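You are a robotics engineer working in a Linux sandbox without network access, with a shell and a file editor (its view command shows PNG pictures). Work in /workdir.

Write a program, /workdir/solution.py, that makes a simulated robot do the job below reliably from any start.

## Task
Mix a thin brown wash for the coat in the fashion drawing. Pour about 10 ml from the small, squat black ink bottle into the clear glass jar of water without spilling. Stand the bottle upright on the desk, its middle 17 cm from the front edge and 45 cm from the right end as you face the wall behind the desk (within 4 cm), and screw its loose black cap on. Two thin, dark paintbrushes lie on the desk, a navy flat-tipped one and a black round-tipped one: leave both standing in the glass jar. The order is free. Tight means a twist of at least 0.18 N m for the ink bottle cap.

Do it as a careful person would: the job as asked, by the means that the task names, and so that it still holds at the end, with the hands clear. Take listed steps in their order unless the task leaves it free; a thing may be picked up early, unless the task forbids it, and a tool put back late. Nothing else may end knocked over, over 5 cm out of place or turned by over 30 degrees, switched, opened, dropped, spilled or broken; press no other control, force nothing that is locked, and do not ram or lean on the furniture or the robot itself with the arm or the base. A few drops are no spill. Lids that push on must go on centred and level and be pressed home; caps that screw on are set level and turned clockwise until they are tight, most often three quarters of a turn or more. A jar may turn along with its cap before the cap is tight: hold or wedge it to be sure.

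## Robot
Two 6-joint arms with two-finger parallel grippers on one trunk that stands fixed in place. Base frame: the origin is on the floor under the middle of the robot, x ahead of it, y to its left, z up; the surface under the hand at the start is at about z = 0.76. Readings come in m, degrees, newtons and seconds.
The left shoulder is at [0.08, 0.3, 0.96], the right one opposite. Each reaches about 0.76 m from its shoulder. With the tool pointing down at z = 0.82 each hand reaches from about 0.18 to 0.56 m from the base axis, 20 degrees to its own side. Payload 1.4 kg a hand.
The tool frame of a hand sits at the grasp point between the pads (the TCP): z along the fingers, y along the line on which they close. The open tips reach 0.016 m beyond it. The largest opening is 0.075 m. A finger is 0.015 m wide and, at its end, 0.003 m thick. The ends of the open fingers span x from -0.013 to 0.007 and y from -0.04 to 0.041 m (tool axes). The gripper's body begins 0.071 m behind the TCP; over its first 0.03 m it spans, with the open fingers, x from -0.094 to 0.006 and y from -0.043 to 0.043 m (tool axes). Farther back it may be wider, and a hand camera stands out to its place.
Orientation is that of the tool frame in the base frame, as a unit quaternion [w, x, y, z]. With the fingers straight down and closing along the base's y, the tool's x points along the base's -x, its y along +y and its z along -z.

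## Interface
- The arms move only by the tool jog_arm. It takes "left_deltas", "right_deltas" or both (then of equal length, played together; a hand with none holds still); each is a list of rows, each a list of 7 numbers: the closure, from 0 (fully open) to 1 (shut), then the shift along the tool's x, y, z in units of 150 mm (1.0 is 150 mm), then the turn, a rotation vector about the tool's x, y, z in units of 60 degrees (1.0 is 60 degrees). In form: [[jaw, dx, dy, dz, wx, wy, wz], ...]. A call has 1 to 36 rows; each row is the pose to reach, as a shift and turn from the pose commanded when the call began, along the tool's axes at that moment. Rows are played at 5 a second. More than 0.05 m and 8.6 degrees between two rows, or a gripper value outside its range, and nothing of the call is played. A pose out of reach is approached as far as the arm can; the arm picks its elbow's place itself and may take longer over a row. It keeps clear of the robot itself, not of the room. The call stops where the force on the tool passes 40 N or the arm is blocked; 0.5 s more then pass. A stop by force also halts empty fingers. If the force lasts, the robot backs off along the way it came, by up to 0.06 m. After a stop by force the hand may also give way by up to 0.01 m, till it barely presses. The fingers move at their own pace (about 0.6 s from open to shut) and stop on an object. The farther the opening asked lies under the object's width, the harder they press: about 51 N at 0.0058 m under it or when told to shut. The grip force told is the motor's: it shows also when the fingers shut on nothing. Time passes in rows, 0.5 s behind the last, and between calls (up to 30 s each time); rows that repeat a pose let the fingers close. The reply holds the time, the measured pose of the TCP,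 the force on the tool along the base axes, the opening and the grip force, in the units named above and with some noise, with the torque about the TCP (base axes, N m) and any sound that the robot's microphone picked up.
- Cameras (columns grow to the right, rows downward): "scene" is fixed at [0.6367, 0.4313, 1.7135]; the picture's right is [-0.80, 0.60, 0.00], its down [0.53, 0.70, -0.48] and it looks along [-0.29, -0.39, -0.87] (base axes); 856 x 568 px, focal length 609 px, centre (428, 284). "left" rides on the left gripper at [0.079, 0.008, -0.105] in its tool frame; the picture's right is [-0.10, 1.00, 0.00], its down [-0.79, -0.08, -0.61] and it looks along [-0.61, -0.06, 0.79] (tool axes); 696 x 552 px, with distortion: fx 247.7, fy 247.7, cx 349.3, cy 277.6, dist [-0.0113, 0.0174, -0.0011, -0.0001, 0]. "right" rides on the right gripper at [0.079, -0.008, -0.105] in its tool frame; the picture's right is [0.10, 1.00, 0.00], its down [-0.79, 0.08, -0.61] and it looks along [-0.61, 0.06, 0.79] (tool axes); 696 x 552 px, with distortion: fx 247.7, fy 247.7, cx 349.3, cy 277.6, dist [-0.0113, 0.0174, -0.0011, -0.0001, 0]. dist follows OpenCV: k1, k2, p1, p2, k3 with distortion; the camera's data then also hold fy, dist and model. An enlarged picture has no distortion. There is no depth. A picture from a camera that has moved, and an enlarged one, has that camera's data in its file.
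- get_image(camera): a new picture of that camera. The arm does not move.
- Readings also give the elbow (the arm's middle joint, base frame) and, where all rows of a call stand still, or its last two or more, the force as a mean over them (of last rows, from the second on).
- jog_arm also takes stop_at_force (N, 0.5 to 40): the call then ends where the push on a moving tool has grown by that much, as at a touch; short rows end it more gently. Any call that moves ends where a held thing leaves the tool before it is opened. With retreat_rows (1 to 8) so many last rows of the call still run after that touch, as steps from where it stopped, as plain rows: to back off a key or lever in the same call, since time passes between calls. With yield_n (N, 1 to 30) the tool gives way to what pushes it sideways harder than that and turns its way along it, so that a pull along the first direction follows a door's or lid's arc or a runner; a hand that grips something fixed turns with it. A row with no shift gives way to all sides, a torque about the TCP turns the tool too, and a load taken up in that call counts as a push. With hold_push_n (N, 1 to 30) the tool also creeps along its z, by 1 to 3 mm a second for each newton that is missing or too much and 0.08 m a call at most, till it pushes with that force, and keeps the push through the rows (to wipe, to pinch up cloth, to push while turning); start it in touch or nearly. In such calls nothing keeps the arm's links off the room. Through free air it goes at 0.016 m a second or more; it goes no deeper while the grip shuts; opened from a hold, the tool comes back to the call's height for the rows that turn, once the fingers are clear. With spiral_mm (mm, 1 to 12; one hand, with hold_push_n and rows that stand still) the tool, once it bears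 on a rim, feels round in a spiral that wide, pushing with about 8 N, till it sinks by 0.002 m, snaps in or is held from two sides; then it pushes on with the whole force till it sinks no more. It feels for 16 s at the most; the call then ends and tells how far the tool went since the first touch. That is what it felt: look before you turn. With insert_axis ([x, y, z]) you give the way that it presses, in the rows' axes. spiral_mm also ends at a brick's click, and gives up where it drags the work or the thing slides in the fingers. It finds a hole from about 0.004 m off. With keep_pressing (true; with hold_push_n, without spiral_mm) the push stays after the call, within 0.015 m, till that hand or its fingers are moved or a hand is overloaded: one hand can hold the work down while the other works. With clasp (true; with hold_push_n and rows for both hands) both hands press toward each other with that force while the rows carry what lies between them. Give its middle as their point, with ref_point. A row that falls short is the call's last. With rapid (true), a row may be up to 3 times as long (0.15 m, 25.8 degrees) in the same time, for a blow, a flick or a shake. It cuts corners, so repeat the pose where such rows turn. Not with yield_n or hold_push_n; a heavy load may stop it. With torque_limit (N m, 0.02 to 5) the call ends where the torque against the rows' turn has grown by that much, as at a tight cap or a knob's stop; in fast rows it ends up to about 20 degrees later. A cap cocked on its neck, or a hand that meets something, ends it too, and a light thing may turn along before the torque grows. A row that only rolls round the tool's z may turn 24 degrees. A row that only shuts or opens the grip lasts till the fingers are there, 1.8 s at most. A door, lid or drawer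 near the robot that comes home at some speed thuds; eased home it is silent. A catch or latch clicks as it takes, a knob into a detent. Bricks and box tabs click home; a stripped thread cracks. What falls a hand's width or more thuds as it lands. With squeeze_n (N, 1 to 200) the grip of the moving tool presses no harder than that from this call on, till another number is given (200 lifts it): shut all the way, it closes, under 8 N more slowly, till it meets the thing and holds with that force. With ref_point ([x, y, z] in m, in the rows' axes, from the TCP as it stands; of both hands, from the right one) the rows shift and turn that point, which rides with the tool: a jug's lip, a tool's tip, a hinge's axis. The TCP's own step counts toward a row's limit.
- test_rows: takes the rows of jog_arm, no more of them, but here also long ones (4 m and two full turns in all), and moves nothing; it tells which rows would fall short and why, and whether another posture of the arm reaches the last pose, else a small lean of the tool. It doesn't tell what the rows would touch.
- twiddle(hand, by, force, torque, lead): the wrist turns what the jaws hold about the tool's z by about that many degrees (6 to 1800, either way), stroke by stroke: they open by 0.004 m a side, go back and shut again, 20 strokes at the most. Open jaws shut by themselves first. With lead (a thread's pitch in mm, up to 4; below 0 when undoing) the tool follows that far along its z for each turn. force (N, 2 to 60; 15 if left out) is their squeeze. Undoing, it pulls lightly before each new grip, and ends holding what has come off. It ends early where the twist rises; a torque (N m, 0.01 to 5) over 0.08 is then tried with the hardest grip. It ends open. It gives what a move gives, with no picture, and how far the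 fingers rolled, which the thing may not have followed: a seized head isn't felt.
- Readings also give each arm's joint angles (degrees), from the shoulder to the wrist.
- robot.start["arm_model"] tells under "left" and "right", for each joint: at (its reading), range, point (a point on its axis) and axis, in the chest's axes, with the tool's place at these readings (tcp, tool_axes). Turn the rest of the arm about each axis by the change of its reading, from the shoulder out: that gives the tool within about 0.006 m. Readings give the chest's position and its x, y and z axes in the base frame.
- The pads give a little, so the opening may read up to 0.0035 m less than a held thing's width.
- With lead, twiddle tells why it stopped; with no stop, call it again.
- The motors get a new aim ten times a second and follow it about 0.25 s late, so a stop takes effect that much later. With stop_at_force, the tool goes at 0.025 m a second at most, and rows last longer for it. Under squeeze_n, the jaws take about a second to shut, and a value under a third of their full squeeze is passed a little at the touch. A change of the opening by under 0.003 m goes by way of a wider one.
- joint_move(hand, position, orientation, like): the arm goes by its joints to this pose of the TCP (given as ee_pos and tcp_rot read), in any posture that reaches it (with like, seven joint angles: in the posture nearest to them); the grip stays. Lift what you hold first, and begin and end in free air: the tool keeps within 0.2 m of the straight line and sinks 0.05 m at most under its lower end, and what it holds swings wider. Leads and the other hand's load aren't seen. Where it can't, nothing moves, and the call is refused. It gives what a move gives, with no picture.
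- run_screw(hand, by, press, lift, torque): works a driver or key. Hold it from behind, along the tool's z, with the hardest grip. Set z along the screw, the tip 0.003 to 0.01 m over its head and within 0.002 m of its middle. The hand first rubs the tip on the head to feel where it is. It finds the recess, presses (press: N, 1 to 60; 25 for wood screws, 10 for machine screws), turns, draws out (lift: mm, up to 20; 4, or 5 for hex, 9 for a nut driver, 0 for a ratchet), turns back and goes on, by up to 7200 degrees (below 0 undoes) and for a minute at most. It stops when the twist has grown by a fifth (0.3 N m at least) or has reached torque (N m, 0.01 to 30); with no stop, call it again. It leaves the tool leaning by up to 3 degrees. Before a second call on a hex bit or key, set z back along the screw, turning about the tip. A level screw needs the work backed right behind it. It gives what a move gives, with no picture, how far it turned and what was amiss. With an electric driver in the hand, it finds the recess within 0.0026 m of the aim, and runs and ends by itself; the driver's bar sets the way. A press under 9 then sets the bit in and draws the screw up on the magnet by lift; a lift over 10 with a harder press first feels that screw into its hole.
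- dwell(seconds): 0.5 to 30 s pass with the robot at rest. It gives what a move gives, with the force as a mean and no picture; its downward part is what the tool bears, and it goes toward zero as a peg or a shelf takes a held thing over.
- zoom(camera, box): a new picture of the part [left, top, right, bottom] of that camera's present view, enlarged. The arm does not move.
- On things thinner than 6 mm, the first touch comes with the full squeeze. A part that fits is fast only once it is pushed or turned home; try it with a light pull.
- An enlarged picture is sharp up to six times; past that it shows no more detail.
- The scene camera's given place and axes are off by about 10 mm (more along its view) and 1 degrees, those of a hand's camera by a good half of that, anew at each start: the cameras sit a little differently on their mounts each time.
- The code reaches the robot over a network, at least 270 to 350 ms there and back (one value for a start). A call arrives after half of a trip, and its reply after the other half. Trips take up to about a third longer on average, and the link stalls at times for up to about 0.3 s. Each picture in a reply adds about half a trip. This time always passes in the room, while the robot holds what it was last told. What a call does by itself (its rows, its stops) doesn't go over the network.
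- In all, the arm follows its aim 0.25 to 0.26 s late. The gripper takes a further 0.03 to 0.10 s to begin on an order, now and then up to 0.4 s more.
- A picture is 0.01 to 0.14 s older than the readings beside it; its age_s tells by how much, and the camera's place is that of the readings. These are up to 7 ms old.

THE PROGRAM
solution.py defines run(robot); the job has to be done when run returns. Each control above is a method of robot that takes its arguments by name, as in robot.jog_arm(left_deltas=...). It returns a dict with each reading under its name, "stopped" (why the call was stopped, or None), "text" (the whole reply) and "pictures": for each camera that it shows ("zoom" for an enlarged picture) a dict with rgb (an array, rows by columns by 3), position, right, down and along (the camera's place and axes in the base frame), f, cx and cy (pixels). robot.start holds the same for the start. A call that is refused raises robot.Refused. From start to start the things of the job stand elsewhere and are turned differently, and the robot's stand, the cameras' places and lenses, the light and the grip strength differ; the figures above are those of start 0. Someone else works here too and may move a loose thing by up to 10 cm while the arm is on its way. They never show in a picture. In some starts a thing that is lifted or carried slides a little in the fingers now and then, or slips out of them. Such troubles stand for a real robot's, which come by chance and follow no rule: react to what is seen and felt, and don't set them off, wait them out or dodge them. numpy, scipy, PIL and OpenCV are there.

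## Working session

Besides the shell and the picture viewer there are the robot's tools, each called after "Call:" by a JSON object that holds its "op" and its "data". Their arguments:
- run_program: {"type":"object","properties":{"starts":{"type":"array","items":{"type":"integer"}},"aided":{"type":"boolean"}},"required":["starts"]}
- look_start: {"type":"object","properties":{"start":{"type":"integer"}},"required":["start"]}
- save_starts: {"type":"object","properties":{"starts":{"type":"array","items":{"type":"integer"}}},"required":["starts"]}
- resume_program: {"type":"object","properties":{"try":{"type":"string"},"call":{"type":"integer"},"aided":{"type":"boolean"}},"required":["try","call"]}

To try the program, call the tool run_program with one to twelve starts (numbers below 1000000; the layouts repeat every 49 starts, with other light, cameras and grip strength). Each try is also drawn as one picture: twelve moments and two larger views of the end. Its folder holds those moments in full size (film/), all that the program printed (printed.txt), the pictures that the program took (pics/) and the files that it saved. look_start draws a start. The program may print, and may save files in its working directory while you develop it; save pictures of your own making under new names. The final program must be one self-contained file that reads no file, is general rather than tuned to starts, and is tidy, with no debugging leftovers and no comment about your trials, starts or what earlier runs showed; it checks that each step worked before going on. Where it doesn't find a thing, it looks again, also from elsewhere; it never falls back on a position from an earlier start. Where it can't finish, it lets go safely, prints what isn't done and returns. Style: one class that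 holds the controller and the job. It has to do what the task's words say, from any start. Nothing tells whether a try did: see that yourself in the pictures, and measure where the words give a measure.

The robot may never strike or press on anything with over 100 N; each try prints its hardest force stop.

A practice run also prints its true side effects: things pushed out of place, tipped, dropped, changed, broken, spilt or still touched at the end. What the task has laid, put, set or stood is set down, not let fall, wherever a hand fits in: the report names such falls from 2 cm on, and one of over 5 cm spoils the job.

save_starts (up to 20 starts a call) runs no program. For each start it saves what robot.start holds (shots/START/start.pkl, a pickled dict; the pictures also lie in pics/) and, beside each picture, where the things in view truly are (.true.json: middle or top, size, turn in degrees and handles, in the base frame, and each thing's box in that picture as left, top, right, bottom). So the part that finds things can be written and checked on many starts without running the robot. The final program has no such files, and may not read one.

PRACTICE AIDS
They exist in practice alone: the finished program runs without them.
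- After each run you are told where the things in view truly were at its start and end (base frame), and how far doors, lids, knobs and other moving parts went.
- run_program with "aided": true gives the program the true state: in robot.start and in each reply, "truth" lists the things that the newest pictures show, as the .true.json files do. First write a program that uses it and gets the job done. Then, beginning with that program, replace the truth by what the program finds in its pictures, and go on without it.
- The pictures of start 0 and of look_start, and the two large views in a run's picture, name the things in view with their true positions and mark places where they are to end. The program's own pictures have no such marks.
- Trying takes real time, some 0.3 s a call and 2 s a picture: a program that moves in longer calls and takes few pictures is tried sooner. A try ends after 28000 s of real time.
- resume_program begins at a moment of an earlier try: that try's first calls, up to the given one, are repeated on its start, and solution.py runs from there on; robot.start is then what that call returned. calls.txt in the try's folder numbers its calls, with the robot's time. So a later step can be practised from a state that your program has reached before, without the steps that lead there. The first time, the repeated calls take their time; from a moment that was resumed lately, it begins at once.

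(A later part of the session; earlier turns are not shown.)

```bash
cd /workdir && for s in 141 103 130 123 113 102 126; do echo == $s; grep -E "STOPPED|SOUND|Trouble|UNSETTLED|MOVED" runs/031_start$s/printed.txt | cut -c1-230; done; grep -n "stand_brush black" -A32 runs/031_start130/printed.txt | head -34 | cut -c1-200
```

```text
== 141
== 103
[143 340s] UNSETTLED left 2.4 [ 2.  -0.4  1.2] q [-13.6  55.7  73.8   5.7   7.2   8.1] lead [ 0.1  0.4 -0.3 -0.1 -0.2 -0.1] F [-5.0, 0.4, 0.9] time_s: 339.9
[337 736s] UNSETTLED left 2.5 [ 1.2 -1.6  1.5] q [-62.5  65.6  47.4  61.6   0.7  71.9] lead [-0.1 -1.  -0.1 -0.2 -0.1  0.2] F [-0.4, 0.6, -1.7] time_s: 735.8
Trouble: the left hand has missed the navy brush.
[412 925s] UNSETTLED left 1.7 [ 0.5 -1.5  0.2] q [-53.7  47.5  83.2  44.2   0.7  80.4] lead [ 0.2  0.4  0.1  0.1 -0.   0.1] F [-2.9, 3.3, 1.1] time_s: 925.3
== 130
[164 398s] STOPPED stopped in row 10 (right hand): the force on the tool passed its limit at 40 N (the readings are from after the stop); the commanded pose is now the measured one
[281 663s] UNSETTLED right 1.4 [ 1.2 -0.8 -0.3] q [27.4 65.9 49.3 57.7 27.9 72.2] lead [ 0.1  0.4  0.7 -0.7 -0.1  0.2] F [0.9, 0.7, 1.9] time_s: 662.7
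[310 722s] UNSETTLED left 5.9 [ 4.4 -2.6  2.3] q [-22.7  60.7  60.   63.4   0.1 -79.1] lead [-0.2  0.3  0.8 -0.9 -0.6  0.2] F [-10.3, 4.8, 1.3] time_s: 722.3
Trouble: the left hand has missed the black brush.
== 123
[114 297s] UNSETTLED left 1.7 [-0.2  0.5 -1.6] q [-26.1  69.4  47.9  23.5  15.2  20.5] lead [ 0.2  0.3  0.  -0.3  0.1  0.4] F [-0.6, 0.7, 0.4] time_s: 297.1
[137 338s] UNSETTLED right 1.4 [-1.1  0.6 -0.6] q [ 37.1  21.3 139.6 -44.2 -36.3  76.4] lead [ 0.  -0.7 -0.3  0.5 -0.2 -0.2] F [0.9, 0.2, -2.3] time_s: 337.9
[233 538s] UNSETTLED left 2.0 [1.5 0.1 1.3] q [-10.   61.4  57.7  62.9  -0.9  -7.1] lead [ 0.1 -1.   0.2 -0.2  0.1  0.1] F [-4.2, 0.6, -0.8] time_s: 538.5
[241 548s] UNSETTLED left 1.7 [ 1.5 -0.3  0.6] q [-10.1  61.6  58.   62.4  -1.2  -7.5] lead [-0.1 -0.4 -0.2 -0.   0.3  0. ] F [-5.9, 1.9, -0.1] time_s: 547.6
Trouble: the navy brush is not to be seen in the jar.
Trouble: the navy brush is not where it was.
Trouble: the navy brush is not to be seen.
Trouble: the navy brush is not where it was.
Trouble: the navy brush is not where it was.
== 113
[112 265s] UNSETTLED left 2.5 [-0.3  1.1 -2.2] q [-20.9  70.2  48.3  16.8   8.4   8.4] lead [0.2 0.7 0.  0.6 0.3 0.1] F [7.0, -3.5, 0.2] time_s: 265.0
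[154 340s] STOPPED stopped in row 8 (right hand): the force on the tool passed its limit at 40 N (the readings are from after the stop); the commanded pose is now the measured one
[276 587s] UNSETTLED left 1.7 [-1.1 -0.7  1.1] q [-42.1  30.  115.7  35.9   2.3 -40.7] lead [-0.6 -1.1 -0.1  0.5  0.5 -0.6] F [0.6, -1.5, -2.6] time_s: 586.7
[284 596s] UNSETTLED left 3.2 [-2.4  1.9 -0.2] q [-42.2  30.4 115.7  34.9   2.4 -40.9] lead [-0.7 -0.6 -0.2  0.2  0.4 -0.5] F [-1.0, 2.3, -0.7] time_s: 595.7
== 102
[76 192s] UNSETTLED right 2.9 [-1.9  1.1 -1.7] q [-14.7  43.7  89.3  45.2   1.1 102.6] lead [ 0.1 -0.4 -0.2  0.1 -0.1  0. ] F [4.1, -2.0, -0.9] time_s: 192.2
[207 451s] UNSETTLED right 1.6 [1.2 0.9 0.6] q [ 21.5  31.4  98.1  49.2   0.5 -96.7] lead [-0.2  0.7 -0.3  0.2 -0.1 -0. ] F [3.5, 2.5, 0.7] time_s: 451.0
== 126
[74 179s] UNSETTLED right 1.5 [ 0.9  1.2 -0.3] q [ 6.8 74.  43.  11.2  1.1  1.2] lead [ 0.1  0.5 -0.2 -0.2  0.1 -0.3] F [-10.3, -1.6, 1.9] time_s: 179.2
[323 671s] UNSETTLED right 1.4 [-1.1 -0.7 -0.5] q [ 30.   13.7 144.7 -10.6  -7.7 -12. ] lead [-0.2  0.5  0.1  0.3  0.  -0.3] F [-0.3, 0.8, 0.1] time_s: 671.3
114:[267 636s] > stand_brush black brush
115-[267 636s] > carry black brush
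116-[267 636s] > pick right black brush
117-[268 636s] jar 1 [-0.9  0.2 -0. ]
118-[272 649s] close right black brush  sup 0.74 [-0.  -0.8 -0.4] [-0.7 -0.   0. ] at [ 0.522 -0.06   0.762] tilt 90.0 ([0.566, -0.113, 0.763], 45.0, 90)
119-[281 663s] UNSETTLED right 1.4 [ 1.2 -0.8 -0.3] q [27.4 65.9 49.3 57.7 27.9 72.2] lead [ 0.1  0.4  0.7 -0.7 -0.1  0.2] F [0.9, 0.7, 1.9] time_s: 662.7
120-[282 664s] press 2.5 [5.2, 3.5, 5.0] M [-0.02, 0.04, -0.02] z 16.6
121-[283 666s] press 0 [-5.6, -3.4, -0.8] M [0.0, -0.01, -0.03] z 17.1
122-[284 669s] shut right 0.0034 31.9 tip z 3.3
123-[284 669s] hold right black brush 0.0034 31.9 lean 30 F [2.8, 1.6, -0.7]
124-[285 671s] > put right
125-[289 684s] press 4 [-2.8, -2.5, 5.7] M [-0.03, -0.04, -0.01] z 1.8
126-[290 685s] press 0.5 [-1.8, -1.6, -0.1] M [0.07, -0.09, 0.02] z 2.4
127-[290 685s] > let_go right
128-[292 689s] press 0 [-0.1, -0.6, -0.5] M [-0.01, 0.02, 0.01] z 17.5
129-[294 691s] close right black brush  sup 0.43 [-0.  -1.3  4.9] [-1.5 -0.   0. ] at [ 0.417 -0.051  0.762] tilt 90.0 ([0.443, 0.016, 0.762], 149.0, 90)
130-[294 691s] > pick left black brush
131-[296 700s] jar 1 [-0.9  0.2 -0. ]
132-[300 707s] close left black brush  sup 0.68 [ 0.  -1.1 -0. ] [ 1.7  0.  -0. ] at [ 0.418 -0.052  0.762] tilt 90.0 ([0.443, 0.016, 0.762], 149.0, 90)
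133-[310 722s] UNSETTLED left 5.9 [ 4.4 -2.6  2.3] q [-22.7  60.7  60.   63.4   0.1 -79.1] lead [-0.2  0.3  0.8 -0.9 -0.6  0.2] F [-10.3, 4.8, 1.3] time_s: 722.3
134-[311 724s] press 2.5 [-3.3, 2.4, 2.9] M [0.03, -0.02, -0.04] z 15.2
135-[312 726s] press 0 [-4.9, 2.0, 0.1] M [0.0, -0.06, -0.03] z 17.6
136-[313 728s] shut left 0.0 29.8 tip z 2.0
137-[314 730s] hold left black brush 0.0169 0.2 lean 1 F [-0.2, 0.1, -0.3]
138-Traceback (most recent call last):
139-  File "solution.py", line 1689, in pick
140-    self.hold(hand, name, self.where[name])
141-    ~~~~~~~~~^^^^^^^^^^^^^^^^^^^^^^^^^^^^^^
142-  File "solution.py", line 2440, in hold
143-    try: return super().hold(hand, name, *a, **k)
144-                ~~~~~~~~~~~~^^^^^^^^^^^^^^^^^^^^^
145-  File "solution.py", line 1637, in hold
146-    self.shut(hand, name, WIDTHS[name])
--
```

```bash
cd /workdir && ls runs/031_start123/film runs/031_start123/pics | head -40; ls runs/031_start123/pics | awk -F_ '$1>=280 && $1<=310' | grep png; sed -n 286,306p runs/031_start123/calls.txt; cat dev/mont.py
```

```text
runs/031_start123/film:
00_0s.png
01_39s.png
02_82s.png
03_154s.png
04_250s.png
05_357s.png
06_447s.png
07_616s.png
08_849s.png
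09_1059s.png
10_1242s.png
11_1438s.png

runs/031_start123/pics:
000_left.json
000_left.png
000_right.json
000_right.png
000_scene.json
000_scene.png
009_scene.json
009_scene.png
010_zoom.json
010_zoom.png
011_zoom.json
011_zoom.png
012_zoom.json
012_zoom.png
013_zoom.json
013_zoom.png
014_zoom.json
014_zoom.png
015_zoom.json
015_zoom.png
019_left.json
019_left.png
023_left.json
023_left.png
027_left.json
285_zoom.png
293_left.png
296_left.png
298_zoom.png
299_zoom.png
301_left.png
302_zoom.png
286 662.5 s jog_arm
287 664.0 s jog_arm
288 666.9 s jog_arm
289 669.0 s jog_arm
290 675.7 s jog_arm
291 681.8 s jog_arm
292 682.2 s zoom
293 683.5 s jog_arm
294 687.6 s jog_arm
295 688.6 s jog_arm
296 690.5 s jog_arm
297 694.6 s jog_arm
298 698.3 s jog_arm
299 699.7 s dwell
300 700.0 s get_image
301 703.4 s jog_arm
302 704.7 s dwell
303 705.1 s get_image
304 712.0 s jog_arm
305 712.4 s zoom
306 714.0 s joint_move
import sys,cv2,numpy as np
def mont(files,out,cols=2,scale=1.0,labels=None):
    ims=[]
    for i,f in enumerate(files):
        im=cv2.imread(f) if isinstance(f,str) else f
        if scale!=1: im=cv2.resize(im,None,fx=scale,fy=scale,interpolation=cv2.INTER_AREA if scale<1 else cv2.INTER_CUBIC)
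        im=np.ascontiguousarray(im)
        lab=labels[i] if labels else (f[-28:] if isinstance(f,str) else str(i))
        cv2.putText(im,lab,(4,14),cv2.FONT_HERSHEY_SIMPLEX,0.45,(0,255,255),1,cv2.LINE_AA)
        ims.append(im)
    H=max(i.shape[0] for i in ims);W=max(i.shape[1] for i in ims)
    rows=(len(ims)+cols-1)//cols
    M=np.zeros((rows*H,cols*W,3),np.uint8)
    for k,im in enumerate(ims):
        r,c=divmod(k,cols); M[r*H:r*H+im.shape[0],c*W:c*W+im.shape[1]]=im
    cv2.imwrite(out,M)
if __name__=='__main__':
    mont(sys.argv[4:],sys.argv[1],int(sys.argv[2]),float(sys.argv[3]))
```

```bash
cd /workdir/runs/031_start123 && ls pics | awk -F_ '$1>=270 && $1<=306' | grep png | tr '\n' ' '; python3 ../../dev/mont.py /workdir/view/a.png 3 0.7 $(ls pics/*.png | awk -F'[/_]' '$2>=272 && $2<=302')
```

```text
285_zoom.png 293_left.png 296_left.png 298_zoom.png 299_zoom.png 301_left.png 302_zoom.png 
```

View /workdir/view/a.png

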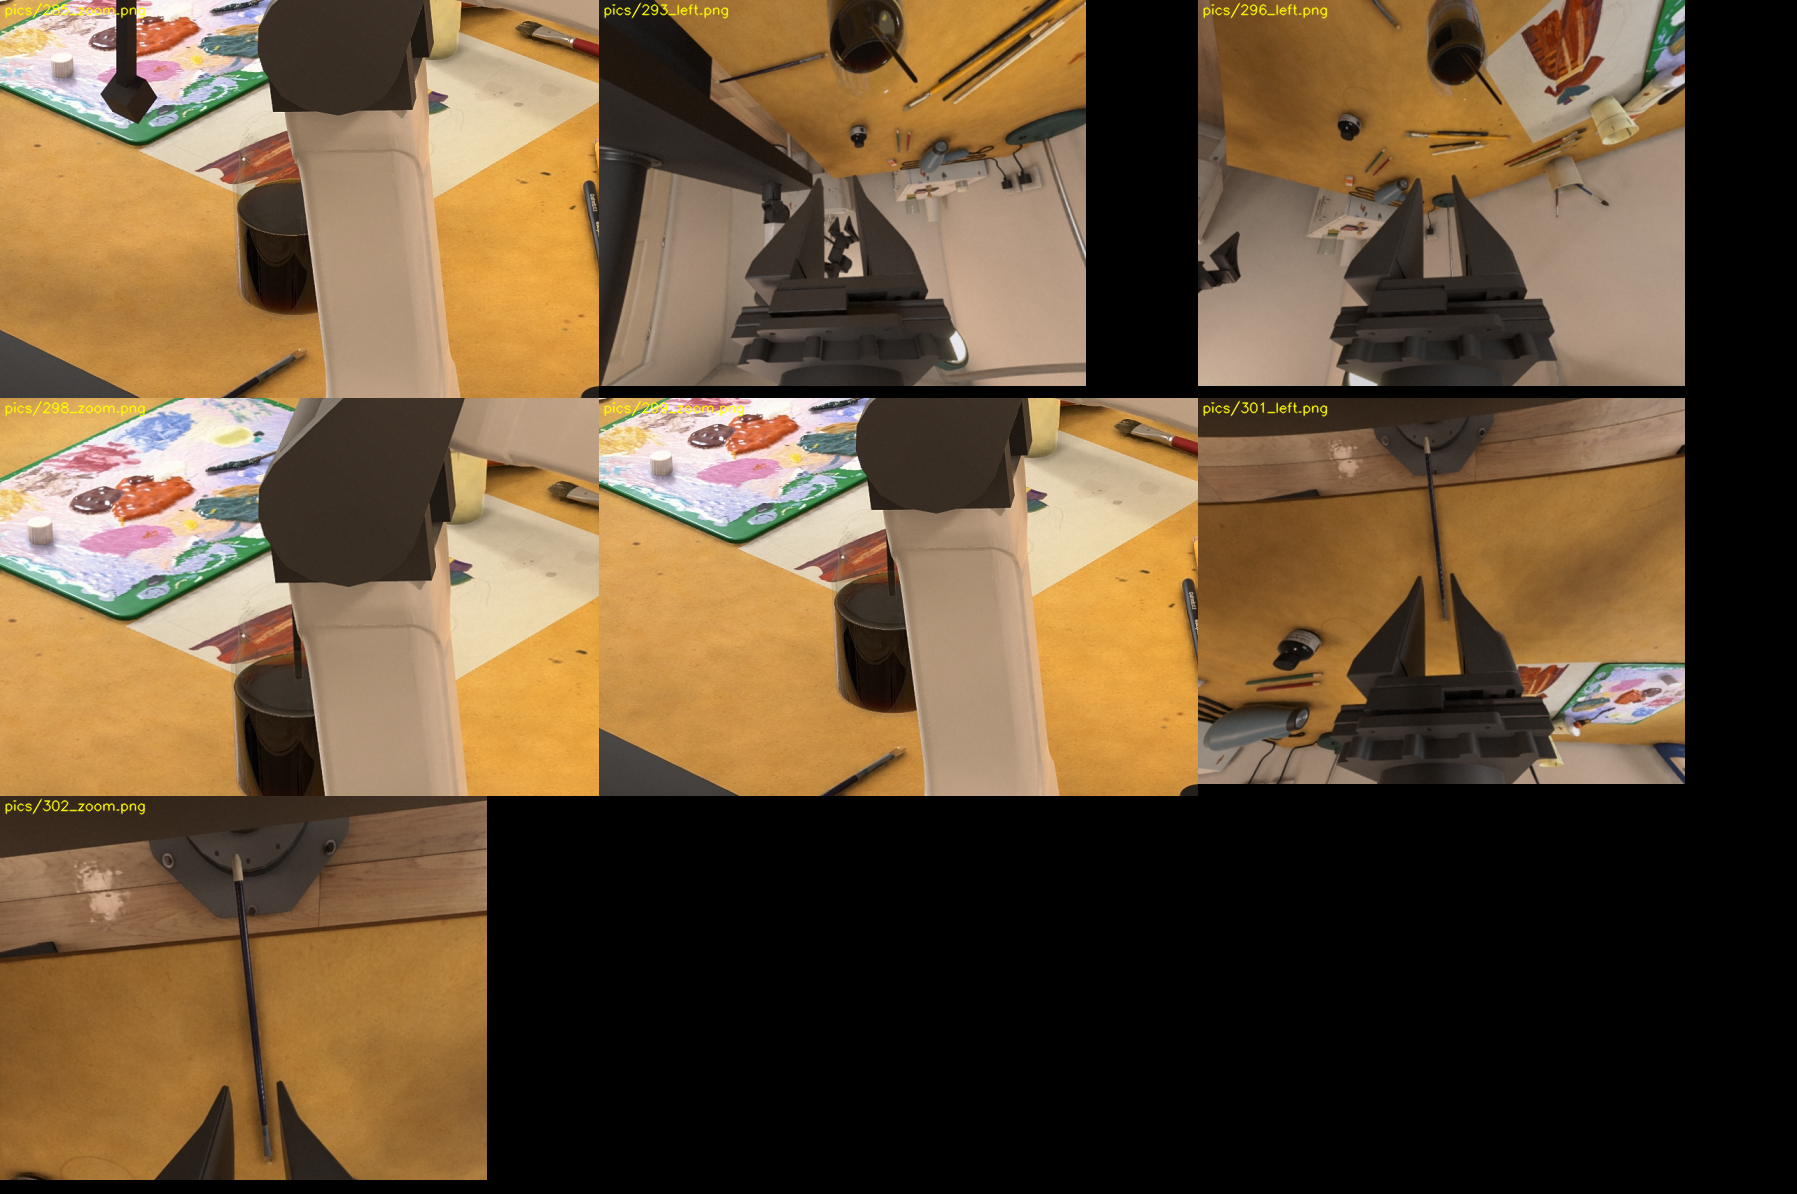

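```bash
cd /workdir/runs/031_start123 && ls pics | awk -F_ '$1>=303 && $1<=365' | grep png | tr '\n' ' '; python3 ../../dev/mont.py /workdir/view/a.png 3 0.7 $(ls pics/*.png | awk -F'[/_]' '$2>=320 && $2<=352' | head -9)
```

```text
318_zoom.png 319_zoom.png 322_left.png 323_zoom.png 332_zoom.png 341_left.png 344_left.png 346_zoom.png 349_zoom.png 350_zoom.png 351_zoom.png 352_zoom.png 353_zoom.png 354_zoom.png 358_left.png 361_left.png 364_left.png 
```

View /workdir/view/a.png

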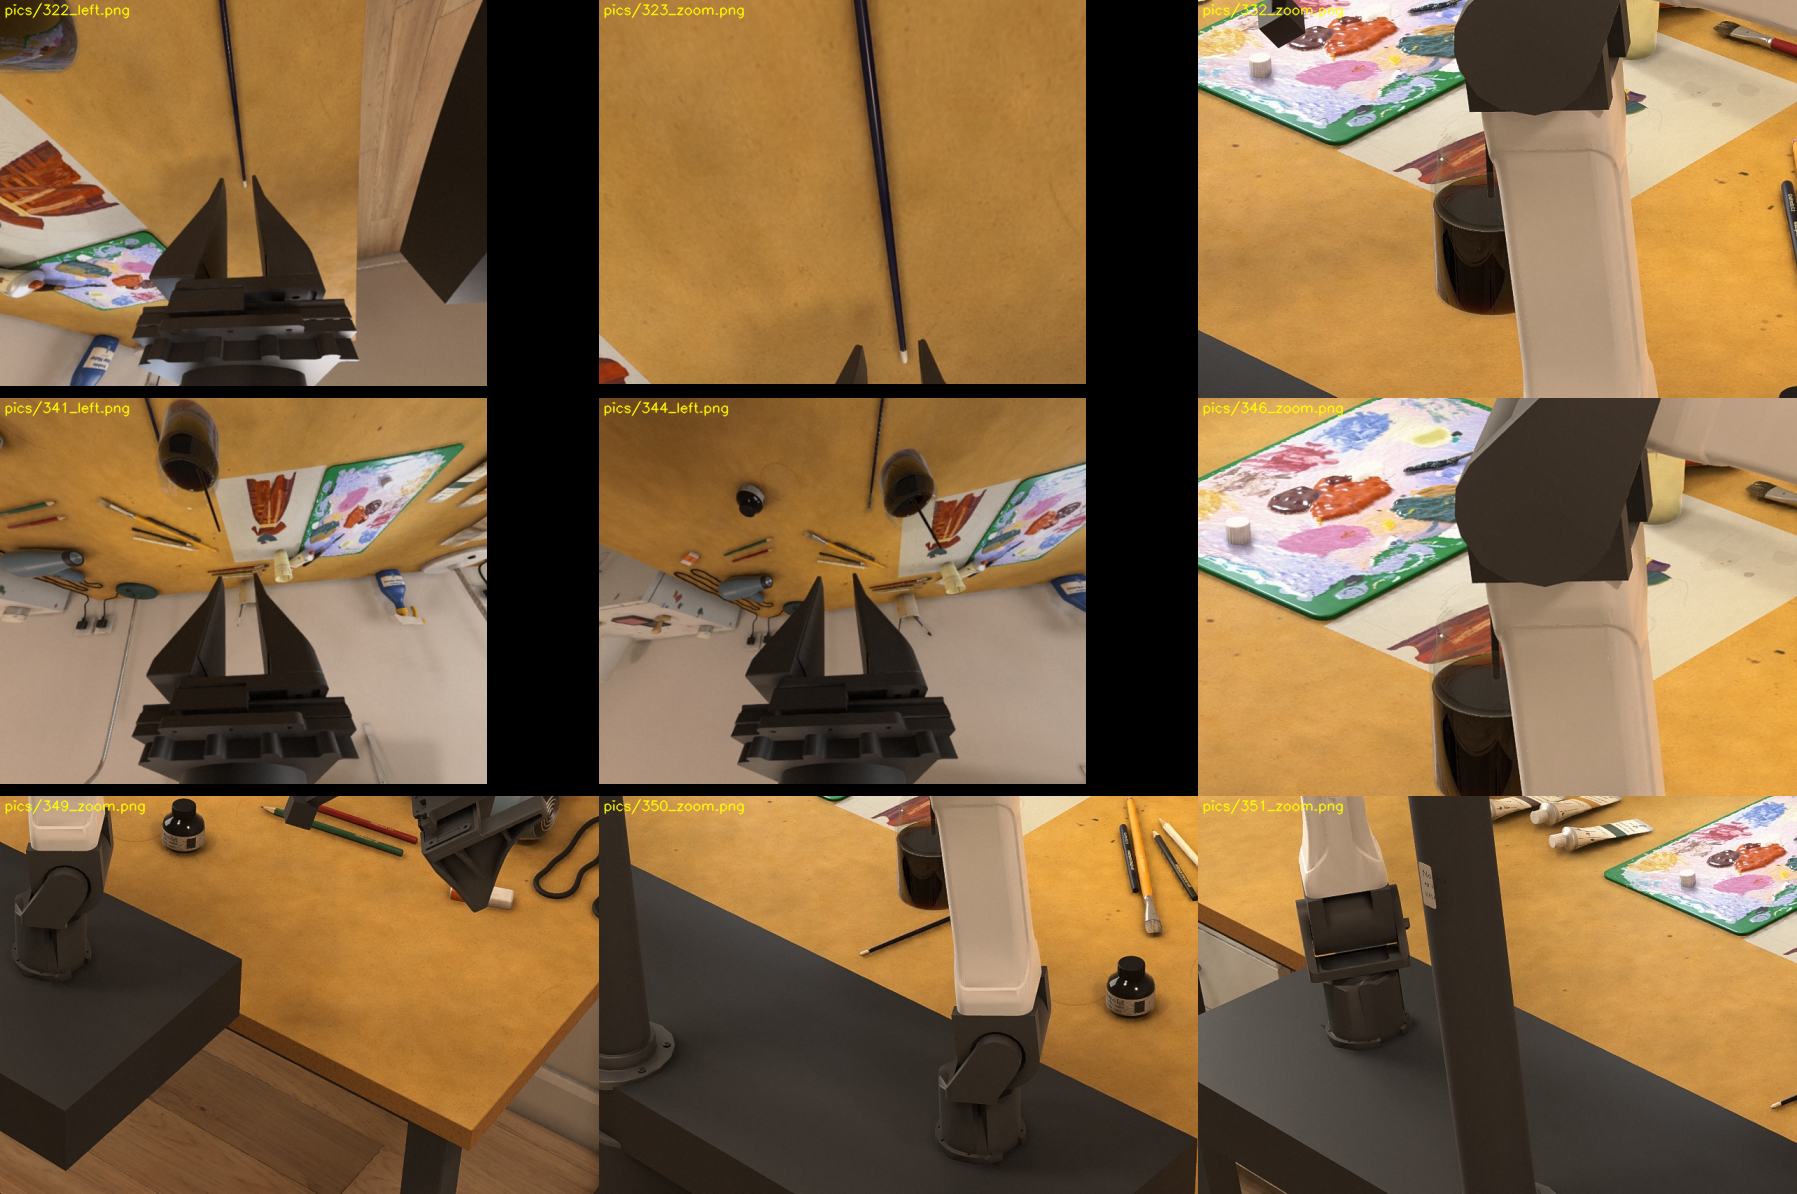

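```bash
cd /workdir && ls && wc -l src/* && cat dev/build.sh dev/mk.sh && free -m
```

```text
__pycache__
dev
pics
runs
shots
solution.py
src
start0
view
    79 src/10_head.py
   259 src/20_geom.py
   187 src/30_vision.py
    38 src/40_find.py
   276 src/42_things.py
   337 src/50_control.py
   223 src/60_survey.py
   350 src/70_handle.py
   523 src/80_job.py
     4 src/90_run.py
  2276 total
#!/bin/bash
cd /workdir; cat src/[1-8]*.py ${1:-src/90_run.py} > solution.py; cat src/[1-8]*.py > dev/core.py; python3 -m py_compile solution.py && echo built
#!/bin/bash
cd /workdir; cat dev/devbase.py $1 > /tmp/tail.py; dev/build.sh /tmp/tail.py
               total        used        free      shared  buff/cache   available
Mem:            3984         347        2932          13         930        3637
Swap:              0           0           0
```

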